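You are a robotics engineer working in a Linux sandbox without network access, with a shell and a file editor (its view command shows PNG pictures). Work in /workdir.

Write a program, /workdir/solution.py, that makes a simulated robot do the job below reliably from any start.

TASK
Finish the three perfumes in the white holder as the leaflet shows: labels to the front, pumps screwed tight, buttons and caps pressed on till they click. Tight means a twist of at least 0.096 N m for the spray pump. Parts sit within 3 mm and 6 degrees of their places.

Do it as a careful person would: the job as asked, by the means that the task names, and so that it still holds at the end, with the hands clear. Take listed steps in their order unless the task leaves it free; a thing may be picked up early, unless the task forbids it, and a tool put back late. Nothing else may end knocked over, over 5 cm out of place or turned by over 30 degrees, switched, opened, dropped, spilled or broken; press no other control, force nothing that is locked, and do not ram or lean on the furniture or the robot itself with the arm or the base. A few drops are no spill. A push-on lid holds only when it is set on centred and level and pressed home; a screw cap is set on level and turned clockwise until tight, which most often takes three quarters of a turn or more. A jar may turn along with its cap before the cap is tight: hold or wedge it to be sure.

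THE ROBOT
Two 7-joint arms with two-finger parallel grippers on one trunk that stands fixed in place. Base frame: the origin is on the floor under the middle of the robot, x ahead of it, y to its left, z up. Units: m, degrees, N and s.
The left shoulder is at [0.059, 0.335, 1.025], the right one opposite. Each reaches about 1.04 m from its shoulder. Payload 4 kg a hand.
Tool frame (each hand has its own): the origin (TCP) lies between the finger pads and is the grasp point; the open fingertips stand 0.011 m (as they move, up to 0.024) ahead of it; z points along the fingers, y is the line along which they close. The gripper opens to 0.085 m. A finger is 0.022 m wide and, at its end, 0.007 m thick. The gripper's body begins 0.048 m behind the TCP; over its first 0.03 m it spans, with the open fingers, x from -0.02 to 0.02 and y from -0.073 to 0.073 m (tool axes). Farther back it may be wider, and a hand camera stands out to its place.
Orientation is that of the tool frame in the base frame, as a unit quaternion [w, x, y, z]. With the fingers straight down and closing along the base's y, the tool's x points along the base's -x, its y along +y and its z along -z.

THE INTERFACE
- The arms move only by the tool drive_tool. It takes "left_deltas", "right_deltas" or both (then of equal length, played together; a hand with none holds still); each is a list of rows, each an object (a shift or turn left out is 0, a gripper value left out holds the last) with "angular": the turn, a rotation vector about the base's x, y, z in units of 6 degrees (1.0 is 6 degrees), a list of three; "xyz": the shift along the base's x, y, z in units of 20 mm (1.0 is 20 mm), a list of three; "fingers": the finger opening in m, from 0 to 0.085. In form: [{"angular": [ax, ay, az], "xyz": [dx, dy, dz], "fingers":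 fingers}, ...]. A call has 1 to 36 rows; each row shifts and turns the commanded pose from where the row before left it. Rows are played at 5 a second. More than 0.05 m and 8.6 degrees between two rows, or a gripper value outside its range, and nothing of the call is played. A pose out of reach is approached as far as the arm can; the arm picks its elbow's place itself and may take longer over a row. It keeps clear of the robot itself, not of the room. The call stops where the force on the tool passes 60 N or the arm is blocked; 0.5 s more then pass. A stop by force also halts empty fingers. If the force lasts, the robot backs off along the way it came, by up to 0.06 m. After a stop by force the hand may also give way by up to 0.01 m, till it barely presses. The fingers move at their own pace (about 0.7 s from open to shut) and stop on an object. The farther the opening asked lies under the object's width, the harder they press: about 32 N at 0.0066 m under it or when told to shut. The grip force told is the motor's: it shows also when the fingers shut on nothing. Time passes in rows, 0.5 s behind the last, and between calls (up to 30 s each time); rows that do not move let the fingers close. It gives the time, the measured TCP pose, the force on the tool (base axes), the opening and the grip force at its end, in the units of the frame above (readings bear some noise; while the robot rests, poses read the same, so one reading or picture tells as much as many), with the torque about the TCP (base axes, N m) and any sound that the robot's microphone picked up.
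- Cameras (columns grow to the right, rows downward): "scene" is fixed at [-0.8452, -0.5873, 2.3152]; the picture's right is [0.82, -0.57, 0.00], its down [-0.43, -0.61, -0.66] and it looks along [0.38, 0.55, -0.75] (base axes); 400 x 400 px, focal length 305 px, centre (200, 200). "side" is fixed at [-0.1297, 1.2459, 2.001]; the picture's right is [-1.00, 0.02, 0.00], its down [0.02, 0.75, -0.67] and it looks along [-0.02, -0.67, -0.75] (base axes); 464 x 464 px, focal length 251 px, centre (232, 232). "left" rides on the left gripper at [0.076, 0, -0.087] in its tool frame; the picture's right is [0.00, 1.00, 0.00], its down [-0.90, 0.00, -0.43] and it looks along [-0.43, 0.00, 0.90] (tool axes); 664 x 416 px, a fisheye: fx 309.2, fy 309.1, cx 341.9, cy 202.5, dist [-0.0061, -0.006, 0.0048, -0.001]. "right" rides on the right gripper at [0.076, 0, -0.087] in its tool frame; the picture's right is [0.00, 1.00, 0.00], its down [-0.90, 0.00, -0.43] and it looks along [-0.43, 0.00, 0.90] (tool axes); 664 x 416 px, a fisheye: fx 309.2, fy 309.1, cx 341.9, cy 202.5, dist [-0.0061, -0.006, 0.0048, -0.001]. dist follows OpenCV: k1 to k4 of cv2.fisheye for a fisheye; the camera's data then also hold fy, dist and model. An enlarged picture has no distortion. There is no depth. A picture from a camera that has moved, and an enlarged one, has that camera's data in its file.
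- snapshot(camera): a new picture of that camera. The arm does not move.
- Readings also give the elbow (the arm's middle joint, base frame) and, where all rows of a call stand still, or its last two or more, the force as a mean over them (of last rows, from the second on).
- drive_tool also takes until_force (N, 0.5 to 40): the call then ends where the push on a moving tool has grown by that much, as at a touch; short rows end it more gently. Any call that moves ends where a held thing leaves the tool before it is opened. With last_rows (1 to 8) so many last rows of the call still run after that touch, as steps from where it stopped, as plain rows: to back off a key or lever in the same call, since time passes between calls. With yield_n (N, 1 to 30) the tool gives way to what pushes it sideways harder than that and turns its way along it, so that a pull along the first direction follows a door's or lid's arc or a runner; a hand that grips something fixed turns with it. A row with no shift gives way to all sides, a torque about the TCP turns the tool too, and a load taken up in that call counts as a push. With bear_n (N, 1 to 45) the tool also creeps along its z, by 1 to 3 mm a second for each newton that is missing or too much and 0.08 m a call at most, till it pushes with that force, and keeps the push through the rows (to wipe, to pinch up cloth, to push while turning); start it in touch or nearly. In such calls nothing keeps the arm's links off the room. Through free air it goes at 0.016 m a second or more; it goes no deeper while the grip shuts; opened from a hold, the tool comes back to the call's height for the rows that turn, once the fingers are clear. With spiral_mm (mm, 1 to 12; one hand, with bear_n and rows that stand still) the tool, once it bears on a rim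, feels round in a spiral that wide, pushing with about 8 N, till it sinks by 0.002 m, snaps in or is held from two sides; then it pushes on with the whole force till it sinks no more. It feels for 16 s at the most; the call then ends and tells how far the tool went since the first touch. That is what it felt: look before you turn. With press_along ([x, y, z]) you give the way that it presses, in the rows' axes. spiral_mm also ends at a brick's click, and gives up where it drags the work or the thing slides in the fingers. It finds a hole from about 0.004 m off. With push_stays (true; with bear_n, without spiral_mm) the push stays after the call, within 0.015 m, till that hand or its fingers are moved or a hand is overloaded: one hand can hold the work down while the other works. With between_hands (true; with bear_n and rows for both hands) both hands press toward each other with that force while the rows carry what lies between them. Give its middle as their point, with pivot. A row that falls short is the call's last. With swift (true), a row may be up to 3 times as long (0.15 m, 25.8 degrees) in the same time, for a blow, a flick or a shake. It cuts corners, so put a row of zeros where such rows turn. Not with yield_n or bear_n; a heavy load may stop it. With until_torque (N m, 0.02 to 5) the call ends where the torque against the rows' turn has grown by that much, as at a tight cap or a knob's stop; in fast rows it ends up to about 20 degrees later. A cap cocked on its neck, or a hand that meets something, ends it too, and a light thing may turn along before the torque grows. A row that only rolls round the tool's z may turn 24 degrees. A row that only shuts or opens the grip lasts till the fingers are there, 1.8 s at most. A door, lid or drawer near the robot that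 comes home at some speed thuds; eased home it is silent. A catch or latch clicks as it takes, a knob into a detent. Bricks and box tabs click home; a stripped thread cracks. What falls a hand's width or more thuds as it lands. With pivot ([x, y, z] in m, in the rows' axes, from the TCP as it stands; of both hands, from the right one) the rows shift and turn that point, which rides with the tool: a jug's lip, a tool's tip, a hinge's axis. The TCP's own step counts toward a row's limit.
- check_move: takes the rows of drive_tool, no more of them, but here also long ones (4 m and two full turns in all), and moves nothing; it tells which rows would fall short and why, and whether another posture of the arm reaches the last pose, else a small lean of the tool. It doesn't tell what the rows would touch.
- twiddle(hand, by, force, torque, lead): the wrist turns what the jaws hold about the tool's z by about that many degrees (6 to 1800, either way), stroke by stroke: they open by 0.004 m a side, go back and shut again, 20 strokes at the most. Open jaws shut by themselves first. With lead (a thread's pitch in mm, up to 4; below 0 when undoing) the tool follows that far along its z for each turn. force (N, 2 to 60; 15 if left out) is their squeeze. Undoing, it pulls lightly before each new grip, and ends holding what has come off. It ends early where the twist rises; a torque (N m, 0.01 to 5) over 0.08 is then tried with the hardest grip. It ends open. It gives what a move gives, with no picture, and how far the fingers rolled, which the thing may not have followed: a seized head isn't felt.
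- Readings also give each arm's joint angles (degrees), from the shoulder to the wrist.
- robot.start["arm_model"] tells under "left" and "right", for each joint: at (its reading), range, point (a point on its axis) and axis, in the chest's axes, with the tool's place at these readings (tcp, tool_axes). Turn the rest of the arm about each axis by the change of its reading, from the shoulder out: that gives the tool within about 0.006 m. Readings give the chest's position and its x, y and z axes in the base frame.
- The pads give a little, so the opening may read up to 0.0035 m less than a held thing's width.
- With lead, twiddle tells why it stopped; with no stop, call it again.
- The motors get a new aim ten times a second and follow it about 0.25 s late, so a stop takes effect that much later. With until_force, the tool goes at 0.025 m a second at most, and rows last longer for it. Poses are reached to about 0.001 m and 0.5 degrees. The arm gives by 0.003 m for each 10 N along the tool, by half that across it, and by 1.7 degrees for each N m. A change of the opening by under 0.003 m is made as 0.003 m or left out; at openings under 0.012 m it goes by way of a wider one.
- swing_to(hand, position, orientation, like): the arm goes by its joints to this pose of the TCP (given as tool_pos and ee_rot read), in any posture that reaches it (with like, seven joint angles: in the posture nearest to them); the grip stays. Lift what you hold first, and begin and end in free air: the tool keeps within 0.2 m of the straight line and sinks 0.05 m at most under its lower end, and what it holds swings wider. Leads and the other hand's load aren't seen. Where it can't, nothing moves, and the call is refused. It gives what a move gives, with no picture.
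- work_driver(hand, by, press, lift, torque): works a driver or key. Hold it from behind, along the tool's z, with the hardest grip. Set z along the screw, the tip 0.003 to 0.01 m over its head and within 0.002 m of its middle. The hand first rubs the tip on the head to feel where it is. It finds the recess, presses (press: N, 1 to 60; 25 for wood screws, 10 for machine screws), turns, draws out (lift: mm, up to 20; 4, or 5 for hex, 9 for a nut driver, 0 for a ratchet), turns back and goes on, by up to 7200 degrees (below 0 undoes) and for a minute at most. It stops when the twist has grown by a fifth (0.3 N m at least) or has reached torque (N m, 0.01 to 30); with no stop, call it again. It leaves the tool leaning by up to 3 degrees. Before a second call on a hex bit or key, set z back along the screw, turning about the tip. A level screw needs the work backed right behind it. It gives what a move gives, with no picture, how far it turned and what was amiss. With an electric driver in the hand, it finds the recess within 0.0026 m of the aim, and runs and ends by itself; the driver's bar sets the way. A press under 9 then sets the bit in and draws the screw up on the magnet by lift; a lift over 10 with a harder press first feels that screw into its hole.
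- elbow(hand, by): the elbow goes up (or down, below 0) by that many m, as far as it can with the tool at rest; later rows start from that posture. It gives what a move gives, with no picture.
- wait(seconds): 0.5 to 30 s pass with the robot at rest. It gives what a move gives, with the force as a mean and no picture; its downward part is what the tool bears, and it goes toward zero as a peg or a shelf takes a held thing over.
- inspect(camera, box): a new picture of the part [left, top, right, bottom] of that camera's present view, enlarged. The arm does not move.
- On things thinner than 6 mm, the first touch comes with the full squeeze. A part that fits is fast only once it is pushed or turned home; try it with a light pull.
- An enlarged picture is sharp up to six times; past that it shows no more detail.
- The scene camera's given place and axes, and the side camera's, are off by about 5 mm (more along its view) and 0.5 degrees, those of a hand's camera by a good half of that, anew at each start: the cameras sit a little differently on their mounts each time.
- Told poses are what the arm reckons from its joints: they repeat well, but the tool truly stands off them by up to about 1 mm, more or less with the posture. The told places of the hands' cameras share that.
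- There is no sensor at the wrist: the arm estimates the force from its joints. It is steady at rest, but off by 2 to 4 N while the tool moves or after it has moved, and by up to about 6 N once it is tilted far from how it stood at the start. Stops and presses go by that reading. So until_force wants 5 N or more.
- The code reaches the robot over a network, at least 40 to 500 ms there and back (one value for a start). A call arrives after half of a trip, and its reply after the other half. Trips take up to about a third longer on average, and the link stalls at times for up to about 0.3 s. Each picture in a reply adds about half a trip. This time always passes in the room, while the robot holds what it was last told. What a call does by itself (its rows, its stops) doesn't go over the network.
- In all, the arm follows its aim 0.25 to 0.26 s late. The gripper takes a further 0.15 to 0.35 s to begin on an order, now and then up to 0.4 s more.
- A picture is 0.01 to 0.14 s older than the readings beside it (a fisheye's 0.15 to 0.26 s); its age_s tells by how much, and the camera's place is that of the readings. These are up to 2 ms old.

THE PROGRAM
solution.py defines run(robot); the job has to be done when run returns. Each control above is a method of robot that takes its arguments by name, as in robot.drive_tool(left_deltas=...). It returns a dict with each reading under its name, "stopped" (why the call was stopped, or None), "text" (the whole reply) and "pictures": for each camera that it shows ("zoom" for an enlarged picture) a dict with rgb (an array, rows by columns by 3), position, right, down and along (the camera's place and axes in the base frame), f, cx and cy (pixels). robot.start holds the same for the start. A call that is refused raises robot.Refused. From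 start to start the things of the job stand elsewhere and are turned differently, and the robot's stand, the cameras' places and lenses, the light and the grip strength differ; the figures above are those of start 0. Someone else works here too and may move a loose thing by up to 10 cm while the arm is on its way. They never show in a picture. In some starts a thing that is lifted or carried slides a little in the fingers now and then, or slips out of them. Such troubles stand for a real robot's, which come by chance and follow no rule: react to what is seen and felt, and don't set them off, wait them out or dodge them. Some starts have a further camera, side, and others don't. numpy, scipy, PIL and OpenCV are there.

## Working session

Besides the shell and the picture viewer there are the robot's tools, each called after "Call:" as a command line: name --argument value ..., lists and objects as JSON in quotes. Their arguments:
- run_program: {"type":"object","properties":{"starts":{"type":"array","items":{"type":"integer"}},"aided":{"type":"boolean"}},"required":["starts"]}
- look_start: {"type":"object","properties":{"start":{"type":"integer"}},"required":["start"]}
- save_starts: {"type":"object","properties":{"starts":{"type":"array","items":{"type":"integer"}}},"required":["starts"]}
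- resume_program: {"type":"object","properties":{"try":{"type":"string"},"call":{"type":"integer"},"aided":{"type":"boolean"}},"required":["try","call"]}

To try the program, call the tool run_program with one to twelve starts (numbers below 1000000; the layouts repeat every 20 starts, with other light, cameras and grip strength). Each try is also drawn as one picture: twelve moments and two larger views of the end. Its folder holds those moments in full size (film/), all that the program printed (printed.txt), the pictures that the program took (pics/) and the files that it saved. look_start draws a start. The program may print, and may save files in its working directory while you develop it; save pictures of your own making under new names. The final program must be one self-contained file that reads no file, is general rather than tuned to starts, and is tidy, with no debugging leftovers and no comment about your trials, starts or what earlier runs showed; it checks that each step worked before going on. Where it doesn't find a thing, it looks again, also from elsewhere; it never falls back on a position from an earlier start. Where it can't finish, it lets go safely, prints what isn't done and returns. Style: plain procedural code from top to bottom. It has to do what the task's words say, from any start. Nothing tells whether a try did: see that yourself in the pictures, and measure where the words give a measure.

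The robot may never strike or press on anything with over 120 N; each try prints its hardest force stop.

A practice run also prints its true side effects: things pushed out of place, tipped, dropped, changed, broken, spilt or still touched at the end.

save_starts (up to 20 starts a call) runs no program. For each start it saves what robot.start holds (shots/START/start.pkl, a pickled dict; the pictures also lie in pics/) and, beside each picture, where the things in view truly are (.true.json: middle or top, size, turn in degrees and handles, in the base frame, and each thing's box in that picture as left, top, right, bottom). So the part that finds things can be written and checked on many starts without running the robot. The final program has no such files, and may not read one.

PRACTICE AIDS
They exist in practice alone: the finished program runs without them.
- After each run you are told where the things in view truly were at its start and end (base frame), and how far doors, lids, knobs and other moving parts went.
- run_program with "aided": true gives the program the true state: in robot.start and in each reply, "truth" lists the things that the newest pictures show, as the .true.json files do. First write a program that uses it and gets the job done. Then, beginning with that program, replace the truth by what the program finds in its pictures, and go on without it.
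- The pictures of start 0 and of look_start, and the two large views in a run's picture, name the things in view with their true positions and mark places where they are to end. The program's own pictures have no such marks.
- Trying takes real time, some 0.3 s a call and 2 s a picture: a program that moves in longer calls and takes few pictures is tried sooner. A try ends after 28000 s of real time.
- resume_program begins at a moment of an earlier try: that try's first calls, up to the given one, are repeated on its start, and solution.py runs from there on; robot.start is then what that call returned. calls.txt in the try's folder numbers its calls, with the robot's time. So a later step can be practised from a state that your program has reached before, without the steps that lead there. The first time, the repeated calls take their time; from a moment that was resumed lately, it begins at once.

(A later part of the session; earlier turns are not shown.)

```bash
cd /workdir && cat src/d_shapes.py src/e_fit.py src/f_find.py
```

```text
# ------------------------------------------------------------------ shapes
# Sizes in mm. A part's frame has its origin in the middle of its foot (a pump's: of its flange), z up its axis
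# and a label toward -x. The frames of the holder and the pump rest lie in their tops.

def frame(x, y, z):
    """The closed outline of a rectangle; one of x, y and z is a number, the others are ranges."""
    flat = [np.isscalar(v) for v in (x, y, z)].index(True)
    a, b = [v for k, v in enumerate((x, y, z)) if k != flat]
    return np.insert(np.array([(a[i], b[j]) for i, j in ((0, 0), (1, 0), (1, 1), (0, 1), (0, 0))], float), flat, (x, y, z)[flat], 1)


def circle(x, y, z, r):
    turn = np.linspace(0, 2 * np.pi, 17)
    return np.column_stack([x + r * np.cos(turn), y + r * np.sin(turn), z + 0 * turn])


def rounded(box, r):
    """The edges of a box that are rounded with radius r: each as its axis, and its offset toward both faces."""
    inner = np.array(box) + [r, -r]
    corners = list(itertools.product((0, 1), repeat=3))
    return [(inner[range(3), a], inner[range(3), b], r * (np.add(a, b) - 1))
            for a, b in itertools.combinations(corners, 2) if abs(np.subtract(a, b)).sum() == 1]


def shape(lines=(), bevels=(), rings=(), walls=(), drums=(), boxes=(), glass=()):
    """Sharp and rounded edges, rings (r, z), round walls (r, z, r, z), solid drums (r, z, z), solid and clear boxes."""
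    hulls = [np.array(list(itertools.product(*box))) * MM for box in (*boxes, *glass)]
    hulls += [np.vstack([circle(0, 0, z, r) for z in ends]) * MM for r, *ends in drums]
    lines = [np.array(line) * MM for line in lines]
    corners = np.vstack(hulls or lines)
    centre = (corners.min(0) + corners.max(0)) / 2
    return dict(lines=lines, bevels=np.reshape(bevels, (-1, 3, 3)) * MM, rings=np.reshape(rings, (-1, 2)) * MM,
                walls=np.reshape(walls, (-1, 4)) * MM, drums=np.reshape(drums, (-1, 3)) * MM,
                boxes=np.reshape(boxes, (-1, 3, 2)) * MM, edges={},
                hulls=hulls, corners=corners, centre=centre, radius=np.linalg.norm(corners - centre, axis=1).max())


COLLAR = dict(rings=[(15, 0), (15, 1.2), (11.1, 15), (10, 16), (7, 20), (2, 28)],
              walls=[(11.1, 1.2, 11.1, 15), (7, 16, 7, 20), (2, 20, 2, 28)],
              drums=[(15, 0, 1.2), (11.1, 0, 15), (10, 15, 16), (7, 16, 20), (2, 20, 28)])
BUTTON = dict(rings=[(3.4, 0), (6.5, 0), (6.5, 15), (5.5, 16)], walls=[(6.5, 0, 6.5, 15)], drums=[(6.5, 0, 15), (5.5, 15, 16)])
SHAPES = {
    'holder': shape([frame((-36, 36), (-125, 125), 0)] + [frame((-16, 16), (y - 24, y + 24), 0) for y in (-80, 0, 80)],
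                    boxes=[((-36, 36), (-125, 125), (-25, 0)), ((-12, 12), (-148, 148), (-25, -14))]),
    'rest': shape([frame((-25, 25), (-85, 85), 0)] + [circle(0, y, 0, 4.5) for y in (-58, 0, 58)],
                  boxes=[((-25, 25), (-85, 85), (-60, 0))]),
    'bottle': shape([frame(-15.1, (-18, 18), (23.3, 56.3))], rounded(((-11, 11), (-19, 19), (8, 56.2)), 3),
                    rings=[(6.9, 80), (4.75, 80), (7.6, 66)], walls=[(7.6, 66, 7.6, 78)], drums=[(6.9, 66, 80), (7.6, 66, 78)],
                    boxes=[((-10.1, 10.1), (-18.1, 18.1), (9, 55.3)), ((-15.1, -14.7), (-18, 18), (23.3, 56.3))],
                    glass=[((-15, 15), (-23, 23), (0, 66))]),
    'collar': shape(**COLLAR),
    'pump': shape(rings=COLLAR['rings'] + [(1.5, -54), (7.5, 0)],
                  walls=COLLAR['walls'] + [(1.5, -54, 1.5, -14), (1.5, -14, 3.5, -8), (3.5, -8, 3.5, 0)],
                  drums=COLLAR['drums'] + [(1.5, -54, -11), (3.5, -11, 0)]),
    'button': shape(**BUTTON),
    'head': shape(**{name: BUTTON[name] + list(np.subtract(COLLAR[name][:-1], drop))
                     for name, drop in (('rings', (0, 22)), ('walls', (0, 22, 0, 22)), ('drums', (0, 22, 22)))}),
    'cap': shape(rings=[(12.5, 0), (16, 0), (16.2, 2), (16.2, 6), (16, 44), (14, 46)], walls=[(16, 6, 16, 44)],
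                 drums=[(16, 0, 44), (14, 44, 46)]),
}


# The middle of each thing as seen from above, its radius there, and the solid that shows its colour.
MARKS = {'holder': ((-25.7, 0, 0), 7, shape(boxes=[((-30, -21), (-4.5, 4.5), (-0.1, 0))])),
         'rest': ((0, 0, 0), 60, shape(boxes=[((-23, 23), (-83, 83), (-0.1, 0))])),
         'cap': ((0, 0, 25), 19, shape(drums=[(14, 9, 44)])),
         'bottle': ((0, 0, 48), 17, shape(boxes=[((-9, 9), (-18, 18), (50, 55))])),
         'pump': ((0, 0, 8), 12, shape(drums=[(10, 1, 15)])),
         'button': ((0, 0, 8), 7.5, shape(drums=[(5.7, 1, 15)]))}
PALM = (-20, 20), (-73, 73), (-100, -55)


def fingertip(opening):
    """How far the fingertips stand ahead of the TCP."""
    return 0.0105 + 0.05715 * (np.sqrt(1 - (0.655 - (0.085 - opening) / 0.1143) ** 2) - 0.756)


def jaws(opening):
    """The boxes of the fingers and their links in the tool frame; the two pads come first."""
    y, tip = opening / 2 / MM, fingertip(opening) / MM
    return [((-x, x), sorted((side * (y + a), side * (y + b))), (tip - c, tip - d))
            for x, a, b, c, d in ((11, 0, 7.5, 37.5, 0), (7.5, 7.5, 14, 42, 6.5), (18, 0, 33, 60, 38)) for side in (-1, 1)]


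def gripper(opening):
    """The boxes of the fingers, their outer links, the hand's body, its camera and the wrist."""
    y, z = np.linspace((opening / 2 / MM + 33, fingertip(opening) / MM - 45), (min(74, 63 + 200 * opening), -64 - 280 * opening), 4).T
    links = [((-19, 19), (-y[n + 1], y[n + 1]), (z[n + 1] if n < 2 else -100, z[n])) for n in range(3)]
    return np.array(jaws(opening) + links + [((-56, 100), (-16, 16), (-125, -83)), ((-45, 45), (-45, 45), (-250, -100)),
                                             ((0, 85), (-47, 47), (-175, -137)), ((-60, 60), (-60, 60), (-370, -250))]) * MM


def pad_edges(opening):
    """The edges of the finger pads that the hand's own camera sees."""
    y, tip = opening / 2 / MM, fingertip(opening) / MM
    lines = [[(11, dy, 7), (11, dy, 36.3)] for dy in (0, 1.5, 6.62)] + [
        [(11, 2, 37.33), (11, 6.1, 37.33)], [(-5, 0, 0), (5, 0, 0)], [(-11, 0, 7), (-11, 0, 36.3)],
        [(9.62, 1, 1.38), (9.62, 5.9, 1.38)], [(-10, 0, 37.33), (10, 0, 37.33)]]
    return shape([[(x, side * (y + dy), tip - dz) for x, dy, dz in line] for line in lines for side in (-1, 1)])


def along(line, spacing):
    """Evenly spaced points on the pieces of a line, and the way it runs at each."""
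    pieces = [(a, b, max(1, round(np.linalg.norm(b - a) / spacing))) for a, b in zip(line, line[1:])]
    return np.vstack([np.hstack([a + np.outer((np.arange(n) + 0.5) / n, b - a), np.tile(unit(b - a), (n, 1))])
                      for a, b, n in pieces])


def edges(form, eye, spacing):
    """Points on a shape's edges, and on the outline of its round walls as seen from `eye`, with their directions."""
    if spacing not in form['edges']:
        sharp = [along(line, spacing) for line in form['lines']]
        for r, z in form['rings']:
            turn = np.linspace(0, 2 * np.pi, max(8, round(2 * np.pi * r / spacing)), endpoint=False)
            sharp.append(np.column_stack([r * np.cos(turn), r * np.sin(turn), z + 0 * turn, -np.sin(turn), np.cos(turn), 0 * turn]))
        walls = [along(wall.reshape(2, 2), spacing) for wall in form['walls']]
        bevels = [np.r_[point, bevel[2]] for bevel in form['bevels'] for point in along(bevel[:2], spacing)]
        form['edges'][spacing] = np.vstack(sharp), np.vstack(walls + [np.zeros((0, 4))]), np.reshape(bevels, (-1, 9))
    sharp, walls, bevels = form['edges'][spacing]
    points, ways, outward = np.hsplit(bevels, 3)
    across = unit(np.cross(ways, eye - points))
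    against_air = abs((across * np.sign(outward)).sum(1)) > abs(across).max(1)
    soft = np.hstack([points + outward * np.where(against_air[:, None], abs(across), 0.5 ** 0.5), ways])
    cosine = (walls[:, 0] + walls[:, 2] / walls[:, 3] * (eye[2] - walls[:, 1])) / max(np.hypot(*eye[:2]), 1e-6)
    r, z, dr, dz = np.tile(walls[abs(cosine) < 1], (2, 1)).T
    turn = np.arctan2(eye[1], eye[0]) + np.outer((1, -1), np.arccos(cosine[abs(cosine) < 1])).ravel()
    c, s = np.cos(turn), np.sin(turn)
    return np.hsplit(np.vstack([sharp, soft, np.column_stack([r * c, r * s, z, dr * c, dr * s, dz])]), 2)


def hidden(form, points, eye, grow=-0.00015):
    """Which points the shape's solids hide from `eye`; all in the shape's frame."""
    p, d = points[:, None], (eye - points)[:, None] + 1e-12
    near, far = np.sort((form['boxes'] + [-grow, grow] - p[..., None]) / d[..., None], -1).transpose(3, 0, 1, 2)
    blocked = (np.maximum(near.max(-1), 0) < np.minimum(far.min(-1), 1)).any(1)
    a, b = (d[..., :2] ** 2).sum(-1), (p[..., :2] * d[..., :2]).sum(-1)
    root = np.sqrt(np.maximum(b * b - a * ((p[..., :2] ** 2).sum(-1) - (form['drums'][:, 0] + grow) ** 2), 0))
    near, far = np.sort((form['drums'][:, 1:] + [-grow, grow] - p[..., 2:]) / d[..., 2:], -1).transpose(2, 0, 1)
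    return blocked | (np.maximum(np.maximum(near, (-b - root) / a), 0) < np.minimum(far, (-b + root) / a)).any(1)


# ------------------------------------------------- fitting shapes to pictures

def eye_in(view, T):
    return (view['T'][:3, 3] - T[:3, 3]) @ T[:3, :3]


def pixel_size(view, point):
    return (point - view['T'][:3, 3]) @ view['T'][:3, 2] / view['f']


def outline(view, form, T, spacing):
    """A shape's visible edge points, their pixels and the directions across the edges in the picture."""
    eye = eye_in(view, T)
    points, ways = edges(form, eye, spacing)
    seen = ~hidden(form, points, eye)
    points, ways = place(T, points[seen]), ways[seen] @ T[:3, :3].T
    sight = unit(place(T, form['centre']) - view['T'][:3, 3])
    for other, where in view['covers']:
        offset = place(where, other['centre']) - view['T'][:3, 3]
        if offset @ offset - (offset @ sight) ** 2 < (other['radius'] + form['radius']) ** 2:
            seen = ~hidden(other, (points - where[:3, 3]) @ where[:3, :3], eye_in(view, where), 0.0003)
            points, ways = points[seen], ways[seen]
    pixels = project(view, points)
    run = (project(view, points + 1e-4 * ways) - pixels) * pixel_size(view, points)[:, None] / 1e-4
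    seen = (np.linalg.norm(run, axis=1) > 0.3) & (pixels > 4).all(1) & (pixels < np.array(view['rgb'].shape[1::-1]) - 4).all(1)
    return points[seen], pixels[seen], unit(run[seen, ::-1]) * [1, -1]


def tones(view, blur=1.0):
    """Log brightness, red over green and green over blue."""
    logs = np.log(cv2.GaussianBlur(view['rgb'].astype(np.float32), (0, 0), blur) + 12)
    return logs @ np.array([[1 / 3, 1, 0], [1 / 3, -1, 1], [1 / 3, 0, -1]], np.float32)


def edge_maps(view, blur):
    """How clear an edge there is at each pixel, from 0 to 255, for eight directions; and the slopes of the tones."""
    if blur not in view['maps']:
        dy, dx = np.gradient(tones(view, blur) * np.float32([1, 1.5, 1]) * blur, axis=(0, 1))
        across = np.array([np.linalg.norm(np.cos(a) * dx + np.sin(a) * dy, axis=-1) for a in np.float32(np.arange(8) * np.pi / 8)])
        clear = np.maximum(across - np.roll(across, 4, 0), 0) ** 2
        clear /= clear + (0.025 + 2 * np.median(across[:, ::5, ::5])) ** 2
        view['maps'][blur] = np.uint8(255 * clear + 0.5), np.int16(15000 * dx), np.int16(15000 * dy)
    return view['maps'][blur]


def direction(normals):
    return np.round(np.arctan2(normals[:, 1], normals[:, 0]) / np.pi * 8).astype(int) % 8


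def search(views, form, poses, shifts, grain):
    """Slide a shape from each pose by the shifts; gives the best fit as (weight of evidence, pose)."""
    found = []
    for T in poses:
        centre, weight = place(T, form['centre']), np.zeros(len(shifts))
        for view in views:
            maps = edge_maps(view, max(1.0, round(grain / pixel_size(view, poses[0][:3, 3]) / 2)))[0]
            _, pixels, normals = outline(view, form, T, 2 * grain)
            slides, cells = (np.round(p).astype(int) @ (1, maps.shape[2]) for p in (project(view, centre + shifts) - project(view, centre), pixels))
            clear = maps.take(cells + direction(normals) * maps[0].size + slides[:, None], mode='clip').sum(1) / 255
            weight += (clear - FAINT * len(cells)) * 2 * grain
        found.append((weight.max(), moved(T, shifts[weight.argmax()])))
    return max(found, key=lambda fit: fit[0])


def nearest_edges(view, points, pixels, normals, reach):
    """How far across the outline the picture's edge lies at each point (m), and how clear it is."""
    size = pixel_size(view, points)
    blur = 1.0 if reach < 6 * size.mean() else 2.0
    maps, *slopes = edge_maps(view, blur)
    steps = np.arange(-np.ceil(reach / size.mean()) - 1, np.ceil(reach / size.mean()) + 1.1, 0.5)
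    u, v = (pixels[:, None] + steps[:, None] * normals[:, None]).astype(np.float32).transpose(2, 0, 1)
    dx, dy = (cv2.remap(slope, u, v, cv2.INTER_LINEAR) for slope in slopes)
    steep = np.linalg.norm(dx * normals[:, None, :1] + dy * normals[:, None, 1:], axis=-1)
    clear = map_coordinates(maps, [direction(normals)[:, None] + 0 * u, v, u], float, order=1) / 255
    peak = (steep >= np.roll(steep, 1, 1)) & (steep > np.roll(steep, -1, 1)) & (abs(steps) < steps[-1] - 0.4)
    merit = peak * clear * np.exp(-0.5 * (steps * size[:, None] / reach) ** 2)
    n, k = np.arange(len(pixels)), np.clip((merit * steep ** 0.3).argmax(1), 1, len(steps) - 2)
    a, b, c = steep[n, k - 1], steep[n, k], steep[n, k + 1]
    return (steps[k] + 0.5 * np.clip((a - c) / (2 * (a - 2 * b + c) - 1e-9), -0.5, 0.5)) * size, merit[n, k]


def nudged(T, axes, change):
    return axes @ pose(change[:3] * MM, rot(change[3:])) @ np.linalg.inv(axes) @ T


def refine(views, form, T, axes, slack, reach):
    """Draw a shape onto the edges in the pictures. It may shift along and turn about `axes` by about `slack` (mm, degrees).

    Gives the pose, the mean clearness of its edges and their weight of evidence."""
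    slack, change = np.array(slack, float), np.zeros(6)
    finest = max(0.0003, 0.8 * min(pixel_size(view, T[:3, 3]) for view in views))
    for reach in np.r_[np.geomspace(max(reach, finest), finest, 5), finest]:
        rows = []
        for view in views:
            points, pixels, normals = outline(view, form, nudged(T, axes, change), 0.001)
            if len(points):
                slopes = [((project(view, place(nudged(np.eye(4), axes, 0.01 * step), points)) - pixels) * normals).sum(1)
                          * pixel_size(view, points) / 0.01 for step in np.eye(6)]
                rows.append(np.column_stack([*slopes, *nearest_edges(view, points, pixels, normals, reach)]))
        if not rows:
            return T, 0.0, 0.0
        rows = np.vstack(rows)
        slopes, offsets, clear, step = rows[:, :6] * slack, rows[:, 6], rows[:, 7], np.zeros(6)
        for _ in range(4):
            weight = clear / (1 + ((offsets - slopes @ step) / (0.4 * reach)) ** 2) / (2 * finest) ** 2
            step = np.linalg.solve(slopes.T * weight @ slopes + np.eye(6), slopes.T * weight @ offsets - change / (slack + 1e-9))
        change = change + step * slack
    return nudged(T, axes, change), clear.sum() / (len(clear) + 5), (clear - FAINT).sum() * 0.001


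def calibrate(hand, view):
    """Find how a hand's camera really sits on its mount from a picture of the open fingers; tells whether they showed."""
    form, camera, grid = pad_edges(view['width']), view['T'], np.arange(-6, 6.1, 0.5) * MM
    view = dict(view, covers=[])
    shifts = np.array(list(itertools.product(grid, grid))) @ camera[:3, :2].T
    poses = [moved(view['tool'], depth * MM * camera[:3, 2]) for depth in range(-12, 13, 2)]
    T = search([view], form, poses, shifts, 0.0006)[1]
    T, clear, _ = refine([view], form, T, camera, (4, 4, 6, 0.35, 0.35, 0.35), 0.0015)
    if clear > 0.65:
        S['mount'][hand] = np.linalg.inv(T) @ camera
    return clear > 0.65


# ------------------------------------------------------------ finding things

def pixel_grid(view):
    return np.moveaxis(np.indices(view['rgb'].shape[:2])[::-1], 0, -1)


def learn_table(hand, views):
    """The table's hue as this hand's camera shows it."""
    samples = []
    for view in views:
        x, y, _ = np.moveaxis(cast(view, pixel_grid(view), TABLE), -1, 0)
        samples.append(tones(view)[(0.5 < x) & (x < 0.8) & (-0.15 < y) & (y < 0.5)])
    S['hue'][hand] = np.median(np.vstack(samples), 0)[1:]


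def shades(view):
    """Each pixel's tone against the table's."""
    if 'shades' not in view['maps']:
        tone = tones(view, 1.2) - np.float32([0, *S['hue'][view['hand']]])
        alike = np.linalg.norm(tone[..., 1:], axis=-1) < 0.08
        tone[..., 0] -= np.median(tone[alike, 0]) if alike.sum() > 2000 else np.percentile(tone[..., 0], 70)
        view['maps']['shades'] = tone
    return view['maps']['shades']


def silhouette(view, form, T, grow=0):
    mask = np.zeros(view['rgb'].shape[:2], np.uint8)
    for points in form['hulls']:
        points = place(T, points)
        points = points[(points - view['T'][:3, 3]) @ view['T'][:3, 2] > 0.02]
        if len(points) > 2:
            cv2.fillConvexPoly(mask, cv2.convexHull(np.round(project(view, points)).astype(np.int32)), 1)
    kernel = cv2.getStructuringElement(cv2.MORPH_ELLIPSE, (2 * abs(grow) + 1,) * 2)
    return (cv2.dilate if grow > 0 else cv2.erode)(mask, kernel) > 0


def foreign(view):
    """The pixels that do not look like the table."""
    if 'foreign' not in view['maps']:
        light, red, yellow = np.moveaxis(shades(view), -1, 0)
        view['maps']['foreign'] = np.hypot(red / 0.07, (yellow + 0.08 * np.minimum(light, 0)) / 0.13) > 1
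    return view['maps']['foreign']


def lookup(view, mask, points):
    """A mask's value at the pictures of points, and False outside the picture."""
    u, v = np.moveaxis(project(view, points).astype(np.float32), -1, 0)
    return cv2.remap(mask.astype(np.uint8), u, v, cv2.INTER_NEAREST) > 0


def ground():
    """The middles of the map's cells, 4 mm apart, at the table's height."""
    x, y = np.meshgrid(np.arange(MAP[0][0], MAP[1][0], 0.004), np.arange(MAP[0][1], MAP[1][1], 0.004), indexing='ij')
    return np.dstack([x + 0.002, y + 0.002, TABLE + 0 * x])


def learn_edges(views):
    """The table's front edge and its right one."""
    cells = ground()
    bare = np.any([lookup(view, ~foreign(view), cells) for view in views], 0) & (cells[..., 0] < 0.8)
    _, labels, stats, _ = cv2.connectedComponentsWithStats(cv2.erode(bare.astype(np.uint8), np.ones((3, 3))))
    top = labels == 1 + stats[1:, cv2.CC_STAT_AREA].argmax()
    S['edges'] = (np.percentile(cells[top.argmax(0)[top.any(0)], 0, 0], 30) - 0.006,
                  np.percentile(cells[0, top.argmax(1)[top.any(1)], 1], 30) - 0.006)


def on_table(points, margin=0.0):
    return (points[..., 0] > S['edges'][0] + margin) & (points[..., 1] > S['edges'][1] + margin) & (points[..., 0] < 0.97)


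def painted(view, tone):
    """The pixels that are close to a tone."""
    if tone not in view['maps']:
        distance = np.linalg.norm((shades(view) - np.float32(tone)) * np.float32([0.3, 1.3, 1]), axis=-1)
        view['maps'][tone] = foreign(view) & (distance < 0.12 + 0.25 * np.hypot(*tone[1:]))
    return view['maps'][tone]


def upright(T):
    return T[2, 2] > 0.9


def form_of(kind, T):
    """The shape that a thing shows: a standing pump has its tube hidden, and a fitted button is one with its pump."""
    if kind == 'button' and T[2, 3] > TABLE + 0.09:
        return SHAPES['head']
    return SHAPES['collar' if kind == 'pump' and upright(T) else kind]


def looks_round(kind, T):
    """Whether a thing looks the same from all sides."""
    return abs(T[2, 2]) > 0.9 and not SHAPES[kind]['lines']


def middle(kind, T):
    return place(T, np.array(MARKS[kind][0]) * MM)


def attitudes(kind):
    """The ways in which a thing can rest on a surface at height 0, the likeliest first."""
    lying, flipped = rot(Y, -90), rot(Y, 180)
    turns = {'bottle': [np.eye(3), lying, rot(Y, 90), lying @ rot(Z, 90), lying @ rot(Z, -90)], 'pump': [rot(Y, -104.5)],
             'cap': [lying, np.eye(3), flipped], 'button': [lying, np.eye(3), flipped]}.get(kind, [np.eye(3)])
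    points = SHAPES[kind]['corners']
    return [pose(-(R @ MARKS[kind][0] * MM) * [1, 1, 0] - (points @ R[2]).min() * Z, R) for R in turns]


def spun(T, point, degrees):
    """A pose turned about the vertical through a point."""
    return pose(point, rot(Z, degrees)) @ pose(-np.asarray(point)) @ T


def flat_grid(radius, step):
    side = np.arange(-round(radius / step), round(radius / step) + 1) * step
    return np.array([(x, y, 0) for x in side for y in side if np.hypot(x, y) <= radius + step / 2])


def in_view(view, point, border=15):
    pixel, ahead = project(view, point), (point - view['T'][:3, 3]) @ view['T'][:3, 2]
    return ahead > 0.03 and (pixel > border).all() and (pixel < np.array(view['rgb'].shape[1::-1]) - border).all()


def among(view, things):
    """The same picture, knowing that these things may hide others in it."""
    covers = [(dict(form_of(kind, T), boxes=form_of(kind, T)['boxes'][:1]), T) for (_, kind), T in things.items()]
    return dict(view, covers=view['covers'] + covers)


def unexplained(view, things, rim=0.002):
    """The pixels on the table that show neither the table nor a known thing."""
    mask = foreign(view) & on_table(cast(view, pixel_grid(view), TABLE), 0.005)
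    for form, T in view['covers'][:1] + [(form_of(kind, T), T) for (_, kind), T in things.items()]:
        if in_view(view, T[:3, 3], -400):
            mask = mask & ~silhouette(view, form, T, round(rim / pixel_size(view, T[:3, 3])))
    return mask


def spots(mask, radius, least):
    """The middles of the patches of about this radius (pixels) in a mask."""
    shrink = max(1, int(radius / 5))
    small = cv2.resize(mask.astype(np.float32), None, fx=1 / shrink, fy=1 / shrink, interpolation=cv2.INTER_AREA)
    inner, outer = (cv2.GaussianBlur(small, (0, 0), radius / shrink * k, borderType=cv2.BORDER_CONSTANT) for k in (0.7, 1.4))
    peak = inner - outer
    v, u = np.nonzero((peak > least) & (peak >= cv2.dilate(peak, np.ones((9, 9)))))
    return (np.column_stack([u, v]) + 0.5) * shrink - 0.5


def fit_near(views, kind, T, radius, turn):
    """The best fit of a thing that rests as in T, within a distance of it and an angle about the vertical."""
    form = form_of(kind, T)
    turn = 0 if looks_round(kind, T) else turn
    step, grain = np.clip(0.25 / form['radius'], 5, 15), max(0.0008, radius / 14, form['radius'] / 70)
    for radius, turn, step in ((radius, turn, step), (2 * grain, min(turn, 0.7 * step), step / 4)):
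        poses = [spun(T, middle(kind, T), a) for a in np.arange(-(turn // step), turn // step + 1) * step]
        evidence, T = search(views, form, poses, flat_grid(radius, grain), grain)
    return evidence, T


def sharpen(views, kind, T, reach=0.0015):
    return refine(views, form_of(kind, T), T, pose(middle(kind, T)), (3, 3, 0.3, 0, 0, 5), reach)


def shares(views, kind, T):
    """For each of a kind's colours, how much of a thing's surface shows it."""
    masks = [(view, silhouette(view, MARKS[kind][2], T)) for view in views]
    total = max(1, sum(mask.sum() for _, mask in masks))
    return {colour: sum(painted(view, tone)[mask].sum() for view, mask in masks) / total for colour, tone in PAINTS[kind].items()}


def colour_of(views, kind, T):
    """The colour of a thing, or None. Gold glares, so a little of it counts for much."""
    share = shares(views, kind, T)
    if PAINTS[kind] is METALS:
        share['pink'] *= 3
    return max(share, key=share.get) if max(share.values()) > 0.15 else None


def apart(view, mask, kind, T):
    """How well a thing's silhouette fills a patch of the mask, and ends with it."""
    step = max(1, round(0.002 / pixel_size(view, T[:3, 3])))
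    inner, outer = silhouette(view, MARKS[kind][2], T, -step // 2), silhouette(view, form_of(kind, T), T, step)
    ring = cv2.dilate(outer.astype(np.uint8), np.ones((8 * step + 1,) * 2)).astype(bool) & ~outer
    return 0.4 * foreign(view)[inner].sum() / max(1, inner.sum()) - mask[ring].sum() / max(1, ring.sum())


def first_guesses(view, mask, kind, colours, thorough):
    """The points at which a picture may show a thing of this kind."""
    size = pixel_size(view, cast(view, (view['cx'], view['cy']), TABLE + 0.02))
    radius = MARKS[kind][1] * MM / size
    if PAINTS[kind] is METALS:
        _, labels, stats, _ = cv2.connectedComponentsWithStats(mask.astype(np.uint8))
        pixels = spots(mask & (thorough | (stats[labels, cv2.CC_STAT_AREA] * size ** 2 < 0.0016)), radius, 0.15 if thorough else 0.24)
        there = cv2.blur(shades(view), (5, 5))[tuple(pixels.astype(int).T[::-1])]
        pixels = pixels[abs(there[:, 1] - 0.25 * there[:, 2]) < 0.12]
    else:
        pixels = np.vstack([spots(mask & painted(view, PAINTS[kind][colour]), radius, 0.13) for colour in colours])
    return list(cast(view, pixels, TABLE + middle(kind, attitudes(kind)[0])[2]))


def candidates(views, kind, colours, things, thorough):
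    """Places where the pictures show a thing of this kind, as (merit, pose), the best first."""
    masks, size = [unexplained(view, things) for view in views], MARKS[kind][1] * MM
    points = [p for view, mask in zip(views, masks) for p in first_guesses(view, mask, kind, colours, thorough)]
    ways = attitudes(kind)[:1 if kind == 'bottle' and not thorough else None]
    guesses = [([moved(A, [*p[:2], TABLE]) for A in ways], 0.85 * size, 180) for n, p in enumerate(points)
               if all(np.linalg.norm(p - q) > 0.4 * size for q in points[:n])]
    if kind == 'pump' and REST in things:
        guesses += [([things[REST] @ pose(y * Y)], 0.004, 0) for y in (-0.058, 0, 0.058)]
    found, taken = [], [middle(other, T) for (_, other), T in things.items() if other in STEPS]
    for poses, radius, turn in guesses:
        seen = [n for n, view in enumerate(views) if in_view(view, middle(kind, poses[0]), min(size, 0.015) / pixel_size(view, poses[0][:3, 3]) + 8)]
        if seen and all(np.linalg.norm(middle(kind, poses[0]) - point) > 0.012 for point in taken):
            T = max((fit_near([views[n] for n in seen], kind, T, radius, turn) for T in poses), key=lambda fit: fit[0])[1]
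            fits = [sharpen([views[n]], kind, fit_near([views[n]], kind, T, 0.003, 0)[1]) for n in seen]
            merits = [(clear, apart(views[n], masks[n], kind, there)) for n, (there, clear, _) in zip(seen, fits) if clear]
            if merits:
                found.append((np.mean(merits, 0).sum(), max(fits, key=lambda fit: fit[2])[0]))
    found.sort(key=lambda fit: -fit[0])
    return [fit for n, fit in enumerate(found)
            if all(np.linalg.norm(middle(kind, fit[1]) - middle(kind, other[1])) > 1.4 * size for other in found[:n])]


def identify(views, things):
    """Add to `things` all that the pictures surely show; the large kinds come first."""
    for kind in PAINTS:
        colours = [colour for colour in PAINTS[kind] if (colour, kind) not in things]
        if colours:
            for merit, T in candidates([among(view, things) for view in views], kind, colours, things, False):
                colour = colour_of([view for view in views if in_view(view, middle(kind, T))], kind, T)
                if merit > SURE[kind] and colour in colours:
                    things.setdefault((colour, kind), T)


def leads(views, key, things):
    """The poses in which the pictures may show a part, the likeliest first."""
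    colour, kind = key
    found = []
    for merit, T in candidates([among(view, things) for view in views], kind, [colour], things, True):
        share = shares([view for view in views if in_view(view, middle(kind, T))], kind, T)[colour]
        found.append((merit + 0.3 * min(share, 0.5) - 0.4 * np.linalg.norm((T - things[HOLDER])[:2, 3]), T))
    return [T for _, T in sorted(found, key=lambda lead: -lead[0])]
```

```bash
cd /workdir && cat src/g_clear.py src/h_look.py
```

```text
# ------------------------------------------------------------- keeping clear
# What stands on the table is kept as a map of heights in mm, with cells of 1 mm.

def map_clutter(views, things):
    """Map all that is not part of the job: low things near the robot, boards that lean back farther off."""
    cells = ground()
    bare = np.any([lookup(view, ~foreign(view), cells) for view in views], 0)
    unseen = ~np.any([lookup(view, np.ones(view['rgb'].shape[:2]), cells) for view in views], 0) & (cells[..., 0] > 0.9)
    other = (np.any([lookup(view, unexplained(view, things, 0.005), cells) for view in views], 0) | unseen) & ~bare
    other = cv2.morphologyEx(other.astype(np.uint8), cv2.MORPH_OPEN, np.ones((3, 3)))
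    other = cv2.morphologyEx(other, cv2.MORPH_CLOSE, np.ones((3, 3))) > 0
    depth = np.arange(len(cells))[:, None] * 4
    depth = cv2.dilate((depth - np.maximum.accumulate(depth * ~other)).astype(np.uint16), np.ones((1, 11)))
    S['clutter'] = (other * np.clip(2 * depth * (cells[..., 0] > 0.76), 50, 280)).astype(np.uint16)


def cell(points):
    return ((np.asarray(points)[..., :2] - MAP[0]) / MM).astype(int)


def skylines(without=()):
    """The map of heights, grown by each of the margins."""
    top = np.kron(S['clutter'], np.ones((4, 4), np.uint16))
    solids = [place(T, hull) for key, T in S['things'].items() if key not in without for hull in form_of(key[1], T)['hulls']]
    for solid in sorted(solids, key=lambda solid: solid[:, 2].max()):
        cv2.fillConvexPoly(top, cv2.convexHull(cell(solid)[:, ::-1].astype(np.int32)), round((solid[:, 2].max() - TABLE) / MM))
    return [cv2.dilate(top + (top > 0) * np.uint16(min(m, 2)), cv2.getStructuringElement(cv2.MORPH_ELLIPSE, (2 * m + 1,) * 2)) for m in MARGINS]


def above(skyline, points):
    """How far the points lie above the map."""
    i, j = np.moveaxis(cell(points), -1, 0)
    return points[..., 2] - TABLE - MM * skyline[i.clip(0, skyline.shape[0] - 1), j.clip(0, skyline.shape[1] - 1)]


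def room(maps, points):
    """The widest margin (mm) by which the points are clear of everything, or 0."""
    if points[:, 2].min() < TABLE + 0.001:
        return 0
    return next((m for m, skyline in zip(MARGINS[::-1], maps[::-1]) if above(skyline, points).min() > 0), 0)


def skin(box, spacing):
    sides = [np.linspace(a, b, 2 + int((b - a) / spacing)) for a, b in box]
    points = np.stack(np.meshgrid(*sides), -1).reshape(-1, 3)
    return points[((points == box[:, 0]) | (points == box[:, 1])).any(1)]


@functools.cache
def hand_points(opening):
    """Points all over the hand; its body gets some room to spare."""
    boxes = gripper(opening)
    return np.vstack([skin(box, 0.004) for box in boxes[:4]] + [skin(box, 0.008) for box in boxes[4:9]]
                     + [skin(box + [-0.004, 0.004], 0.013) for box in boxes[9:]])


def part_points(kind, hold):
    """Points all over a part in the hand."""
    return place(hold, np.vstack([skin(np.column_stack([hull.min(0), hull.max(0)]), 0.006) for hull in SHAPES[kind]['hulls']]))


def twist(hand, T):
    """How far the hand's heading is from the middle of the wrist's range."""
    return wrap(hand_angles(T[:3, :3])[0] - bearing(hand, T[:3, 3]))


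def awkward(hand):
    """Whether the arm has swung its shoulder over or wound up its wrist."""
    shoulder, lift, _, _, forearm, wrist, _ = joints(hand)
    return abs(shoulder) > 110 or lift < 0 or abs(forearm) > 90 or wrist < 0


def straighten(hand):
    """Bring an empty arm back into its plain posture, high over the table, if there is a way."""
    for by in (0.15, -0.15, 0):
        drive(hand, [at_height(tool(hand), max(tool(hand)[2, 3], 1.03))])
        S['aim'][hand] = tool(hand)
        if tool(hand)[2, 3] > 0.98 or not by:
            break
        note(hand, S['robot'].elbow(hand=hand, by=by))
    for x, z, orientation in ((0.5, 1.06, [0, 1, 0, 0]), (0.66, 1.12, [0, 0.906, 0, 0.423])):
        with contextlib.suppress(S['robot'].Refused):
            position = [x, 0.8 * S['shoulder'][hand][1], z]
            return note(hand, S['robot'].swing_to(hand=hand, position=position, orientation=orientation, like=POSTURE))


def clearings(skyline):
    """How far each cell of the ground is from the nearest thing."""
    return cv2.distanceTransform((skyline[2::4, 2::4] == 0).astype(np.uint8), cv2.DIST_L2, 5) * 0.004


def exposure(path, space):
    """What a load risks along these points: the longer, the higher and the nearer to an edge or a thing, the more."""
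    points = (path[1:] + path[:-1]) / 2
    fall = np.maximum(points[:, 2] - TABLE - 0.02, 0)
    edge = np.maximum(points[:, :2] - S['edges'], 0).min(1)
    thing = map_coordinates(space, cell(points).T / 4, order=0, mode='nearest')
    harm = (fall + 0.03) * (1 + 2 * np.exp(-thing / 0.04) + 10 * np.exp(-edge / (0.02 + 0.5 * fall)))
    return harm @ np.maximum(np.linalg.norm(np.diff(path, axis=0), axis=1) / PACE[True], 0.5)


def hug(hand, stops, maps, points, space=None):
    """Poses along a track of (x, y, z, heading, tilt, lean) vectors that pass over everything, as (risk, stops, poses).

    They keep to each of the maps in turn. With `space` the hand is loaded, and stays low."""
    loaded = space is not None
    counts = [max(1, int(np.ceil(max(np.linalg.norm((v - u)[:2]) / PACE[loaded] * 2, np.linalg.norm((v - u)[3:]) / 3.9))))
              for u, v in zip(stops, stops[1:])]
    vectors = np.vstack([np.linspace(u, v, n, endpoint=False) for u, v, n in zip(stops, stops[1:], counts)] + [stops[-1]])
    poses = [pose(v[:3], hand_turn(*v[3:])) for v in vectors]
    gaps = [above(maps[min(n // 2, len(maps) - 1)], place(T, points)).min() for n, T in enumerate(poses)]
    heights = maximum_filter1d(vectors[:, 2] - gaps + 0.015, 5)
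    if not loaded:
        heights = np.maximum(heights + 0.005, [aloft(hand, T)[2, 3] for T in poses])
    poses = [at_height(T, z) for T, z in zip(poses, heights)]
    if not all(0.26 < stretch(hand, T) < 0.731 for T in poses[1:]):
        return np.inf, stops, poses
    path = np.array([stops[0][:3], *(T[:3, 3] for T in poses), stops[-1][:3]])
    return exposure(path, space) if loaded else len(poses), stops, poses


def tracks(hand, a, b, maps, points, loaded):
    """Tracks from a to b, the best first: direct, turning halfway, and for a load also by the safest way round."""
    outward = ((a[:3] + b[:3]) / 2 - S['shoulder'][hand]) * [1, 1, 0]
    x, y, _ = S['shoulder'][hand] + unit(outward) * np.clip(np.linalg.norm(outward), 0.48, 0.56)
    x = max(x, S['edges'][0] + 0.06 if loaded else 0)
    halfway = [np.r_[x, y, (a[2] + b[2]) / 2, v[3], (a[4:] + b[4:]) / 2 * loaded] for v in (a, b)]
    space = clearings(maps[0]) if loaded else None
    found = [hug(hand, np.array(stops), maps, points, space) for stops in (np.linspace(a, b, 4), [a, *halfway, b])]
    random = np.random.default_rng(0)
    for spread in (1, 0.7, 0.5, 0.3) * loaded:
        best = min(found, key=lambda track: track[0])[1]
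        scatter = random.normal(0, spread, (20, 4, 6)) * np.r_[0.06, 0.06, 0, (b - a)[3:] / 3] * [[0], [1], [1], [0]]
        low, high = np.sort([a, b], 0) + np.outer((-1, 1), (1, 1, 1, 0, 0, 0))
        found.append(min((hug(hand, np.clip(best + noise, low, high), maps, points, space) for noise in scatter), key=lambda track: track[0]))
    return [poses for risk, _, poses in sorted(found, key=lambda track: track[0]) if risk < np.inf]


def ways(hand, start, goal, maps, points, loaded):
    """Paths that go straight up, across and straight down, the best first."""
    a, b = (np.r_[T[:3, 3], hand_angles(T[:3, :3])] for T in (start, goal))
    wound = twist(hand, start)
    if start is S['aim'][hand] and not awkward(hand):
        roll = -joints(hand)[6] * np.sign(S['shoulder'][hand][1])
        wound = roll + wrap(wound - roll)
    turn = twist(hand, goal) + bearing(hand, b[:3]) - wound - bearing(hand, a[:3])
    # A load that starts close to something may draw away from it before it rises.
    hemmed = sum(above(skyline, place(start, points)).min() < -0.01 for skyline in maps[1:]) * loaded
    for turn in [turn, turn - 360 * np.sign(turn)][:1 + (abs(turn) > 20)]:
        b[3] = a[3] + turn
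        for poses in tracks(hand, a, b, maps[-1 - hemmed:], points, loaded):
            yield poses[:-1:2] + [poses[-1], goal]


def thinned(path):
    return path[:-2:1 + len(path) // 12] + path[-2:]


def travel(hand, goal, then=(), fingers=None):
    """Go through free air to `goal`, in a posture from which the poses `then` can be reached."""
    loaded = S['held'] is not None
    if awkward(hand) and not loaded:
        straighten(hand)
    points = hand_points(round(max(width(hand), fingers or 0), 3))
    if loaded:
        points = np.vstack([points, part_points(S['held'][0][1], S['held'][1])])
    for way in ways(hand, S['aim'][hand], goal, skylines(), points, loaded):
        if feasible(hand, thinned(way) + list(then)):
            for leg, opening in ((way[:1], None), (way[1:-1], fingers)) + ((way[-1:], None),) * (not loaded):
                if opening or any(not np.allclose(T, S['aim'][hand], atol=3e-4) for T in leg):
                    if drive(hand, leg, 1.1 * PACE[loaded], opening)['stopped']:
                        raise Trouble('a move was stopped: %s' % S['now']['stopped'])
            if loaded:
                drive(hand, way[-1:], 0.005, until_force=10)
            return True
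    return False


def park(hand):
    """Take a hand out of the other's way."""
    goal = pose((0.46, 0.52 * np.sign(S['shoulder'][hand][1]), 1.05), hand_turn(0))
    if hand in S['out'] and not travel(hand, goal):
        raise Trouble('the %s hand cannot be moved aside' % hand)
    S['out'].discard(hand)


def use(hand):
    park(HANDS[1 - HANDS.index(hand)])
    S['out'].add(hand)


def strain(hand, T):
    """How awkward a pose is for an arm; infinite if it is out of reach."""
    if not in_reach(hand, T):
        return np.inf
    return (max(0, stretch(hand, T) - 0.66) / 0.06) ** 2 + (abs(twist(hand, T)) / 150) ** 4


# ------------------------------------------------------------------ looking

def prepare(hand):
    """Calibrate a hand's camera, with the bare table behind the fingers."""
    use(hand)
    for y in (0.44, 0.3, 0.15) if hand == 'left' else (-0.12, -0.04, -0.2):
        if travel(hand, pose((0.6, y, 1.02), hand_turn(0, 45)), fingers=0.085):
            S['tag'] = 'finger'
            if calibrate(hand, zoom(hand, place(tool(hand), 0.005 * Z), 0.12)):
                return
    raise Trouble('the %s camera does not show its fingers' % hand)


def tiles(shift):
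    """Pictures of the whole table from above."""
    views = []
    for hand, row in (('left', (0.66, 0.44, 0.22, 0.0)), ('right', (-0.22, -0.44))):
        if hand not in S['hue']:
            prepare(hand)
        use(hand)
        for y in row:
            spot = np.array([0.575, y, 1.09]) + shift
            if travel(hand, pose(spot, hand_turn(0, 17)), fingers=0.085):
                S['tag'] = 'tile'
                views.append(zoom(hand, np.array([0.68, spot[1], TABLE]), 0.44))
    return views


def survey(shift):
    """Find the things that are not yet in their places, and map the rest of the table; gives the pictures."""
    views = tiles(shift)
    if not S['hue']:
        for hand in HANDS:
            learn_table(hand, [view for view in views if view['hand'] == hand])
        learn_edges(views)
    things = {key: T for key, T in S['things'].items() if key in S['fitted'] | S['seated']}
    identify(views, things)
    S['things'].update(things)
    map_clutter(views, S['things'])
    return views


def peer(point, sides, slant, size, without=()):
    """A close picture of a point from one of the sides (compass angles, the best first), slanted from the vertical."""
    maps, options = skylines(without), []
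    for rank, side in enumerate(sides):
        eye = point + rot(Z, side) @ (np.tan(np.radians(slant)), 0, 1) * (1.03 - point[2])
        hiding = 3 * (above(maps[1], np.linspace(point, eye, 100)[2:]).min() < 0)
        for hand, heading, tilt in itertools.product(HANDS, range(0, 360, 30), (0, 20, 40)):
            R = hand_turn(heading, tilt)
            T = pose(eye - R @ S['mount'][hand][:3, 3], R)
            right, down, ahead = (point - eye) @ (T @ S['mount'][hand])[:3, :3]
            if -0.45 * ahead < down < 0.05 * ahead and abs(right) < 0.6 * ahead and in_reach(hand, T):
                effort = np.linalg.norm(rotvec(R @ tool(hand)[:3, :3].T)) / 180 + 0.5 * (hand not in S['out'])
                options.append((hiding + 0.3 * (rank // 2) + strain(hand, T) + effort, hand, T))
    for _, hand, T in sorted(options, key=lambda option: option[0])[:12]:
        use(hand)
        if travel(hand, T):
            return zoom(hand, point, size)
    raise Trouble('there is no way to look closely')


def reversed_ends(kind, T):
    """A bottle turned half round, or a cap or button with its ends swapped."""
    centre = SHAPES[kind]['centre']
    return T @ pose(centre, rot(Z if kind == 'bottle' else X, 180)) @ pose(-centre)


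def others(key):
    return {other: T for other, T in S['things'].items() if other != key}


def close_fit(view, kind, T):
    """The best fit of a part near T to a close picture, in whichever way it rests, as (pose, clearness)."""
    rests = [T] if kind == 'pump' and upright(T) else [moved(A, [*middle(kind, T)[:2], TABLE]) for A in attitudes(kind)]
    guesses = [spun(A, middle(kind, A), turn) for A in rests for turn in range(0, 1 if looks_round(kind, A) else 360, 90)]
    fits = [sharpen([view], kind, fit_near([view], kind, guess, 0.009, 45)[1]) for guess in guesses]
    if kind != 'pump':
        guess = reversed_ends(kind, max(fits, key=lambda fit: fit[2])[0])
        fits.append(sharpen([view], kind, fit_near([view], kind, guess, 0.003, 10)[1]))
    # From behind, the liquid's edges pass for a label; a label that faces the camera shows far more.
    return max(fits, key=lambda fit: fit[2] / (1.3 if kind == 'bottle' and eye_in(view, fit[0])[0] < 0 else 1))[:2]


def telling_side(kind, T):
    """The way from which a part shows how it is turned: a bottle's label, or the foot of a lying part."""
    return -T[:3, 0] if abs(T[2, 2]) > 0.9 else -T[:3, 2]


def examine(key, T):
    """Look closely whether a part is at T, and note just how it rests."""
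    colour, kind = key
    unclear = []
    for _ in range(3):
        sides = [azimuth(telling_side(kind, T)) + a + b for a in (0, 30, -30, 50, -50) for b in (0, 180)]
        sides = [side for side in sides if all(abs(wrap(side - other)) > 40 for other in unclear)]
        S['tag'] = key
        view = among(peer(middle(kind, T), sides, 35, 0.04 + 2.4 * SHAPES[kind]['radius'], [key]), others(key))
        T, clear = close_fit(view, kind, T)
        log('examine', key, T[:3, 3], T[:3, 2], clear, shares([view], kind, T))
        if clear < 0.2 or colour_of([view], kind, T) != colour:
            return False
        side = azimuth(view['T'][:3, 3] - middle(kind, T))
        if clear < 0.42:
            unclear.append(side)
        elif kind == 'pump' or looks_round(kind, T) or abs(np.cos(np.radians(side - azimuth(telling_side(kind, T))))) > 0.55:
            S['things'][key] = T
            return True
    return False


def search_table(key, shift):
    """Survey the table for a part, and look closely at whatever may be it; tells whether it was found."""
    S['things'].pop(key, None)
    views = survey(shift)
    T = S['things'].pop(key, None)
    if (T is not None and examine(key, T)) or any(examine(key, T) for T in leads(views, key, S['things'])[:4]):
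        map_clutter(views, S['things'])
    return key in S['things']


def locate(key):
    """Make sure where a part is; if it is not where it was, search the table for it."""
    if not (key in S['things'] and examine(key, S['things'][key])) and not any(search_table(key, shift) for shift in LOOKOUTS):
        S['searches'][key] += 1
        raise Trouble('it is nowhere to be seen')
```

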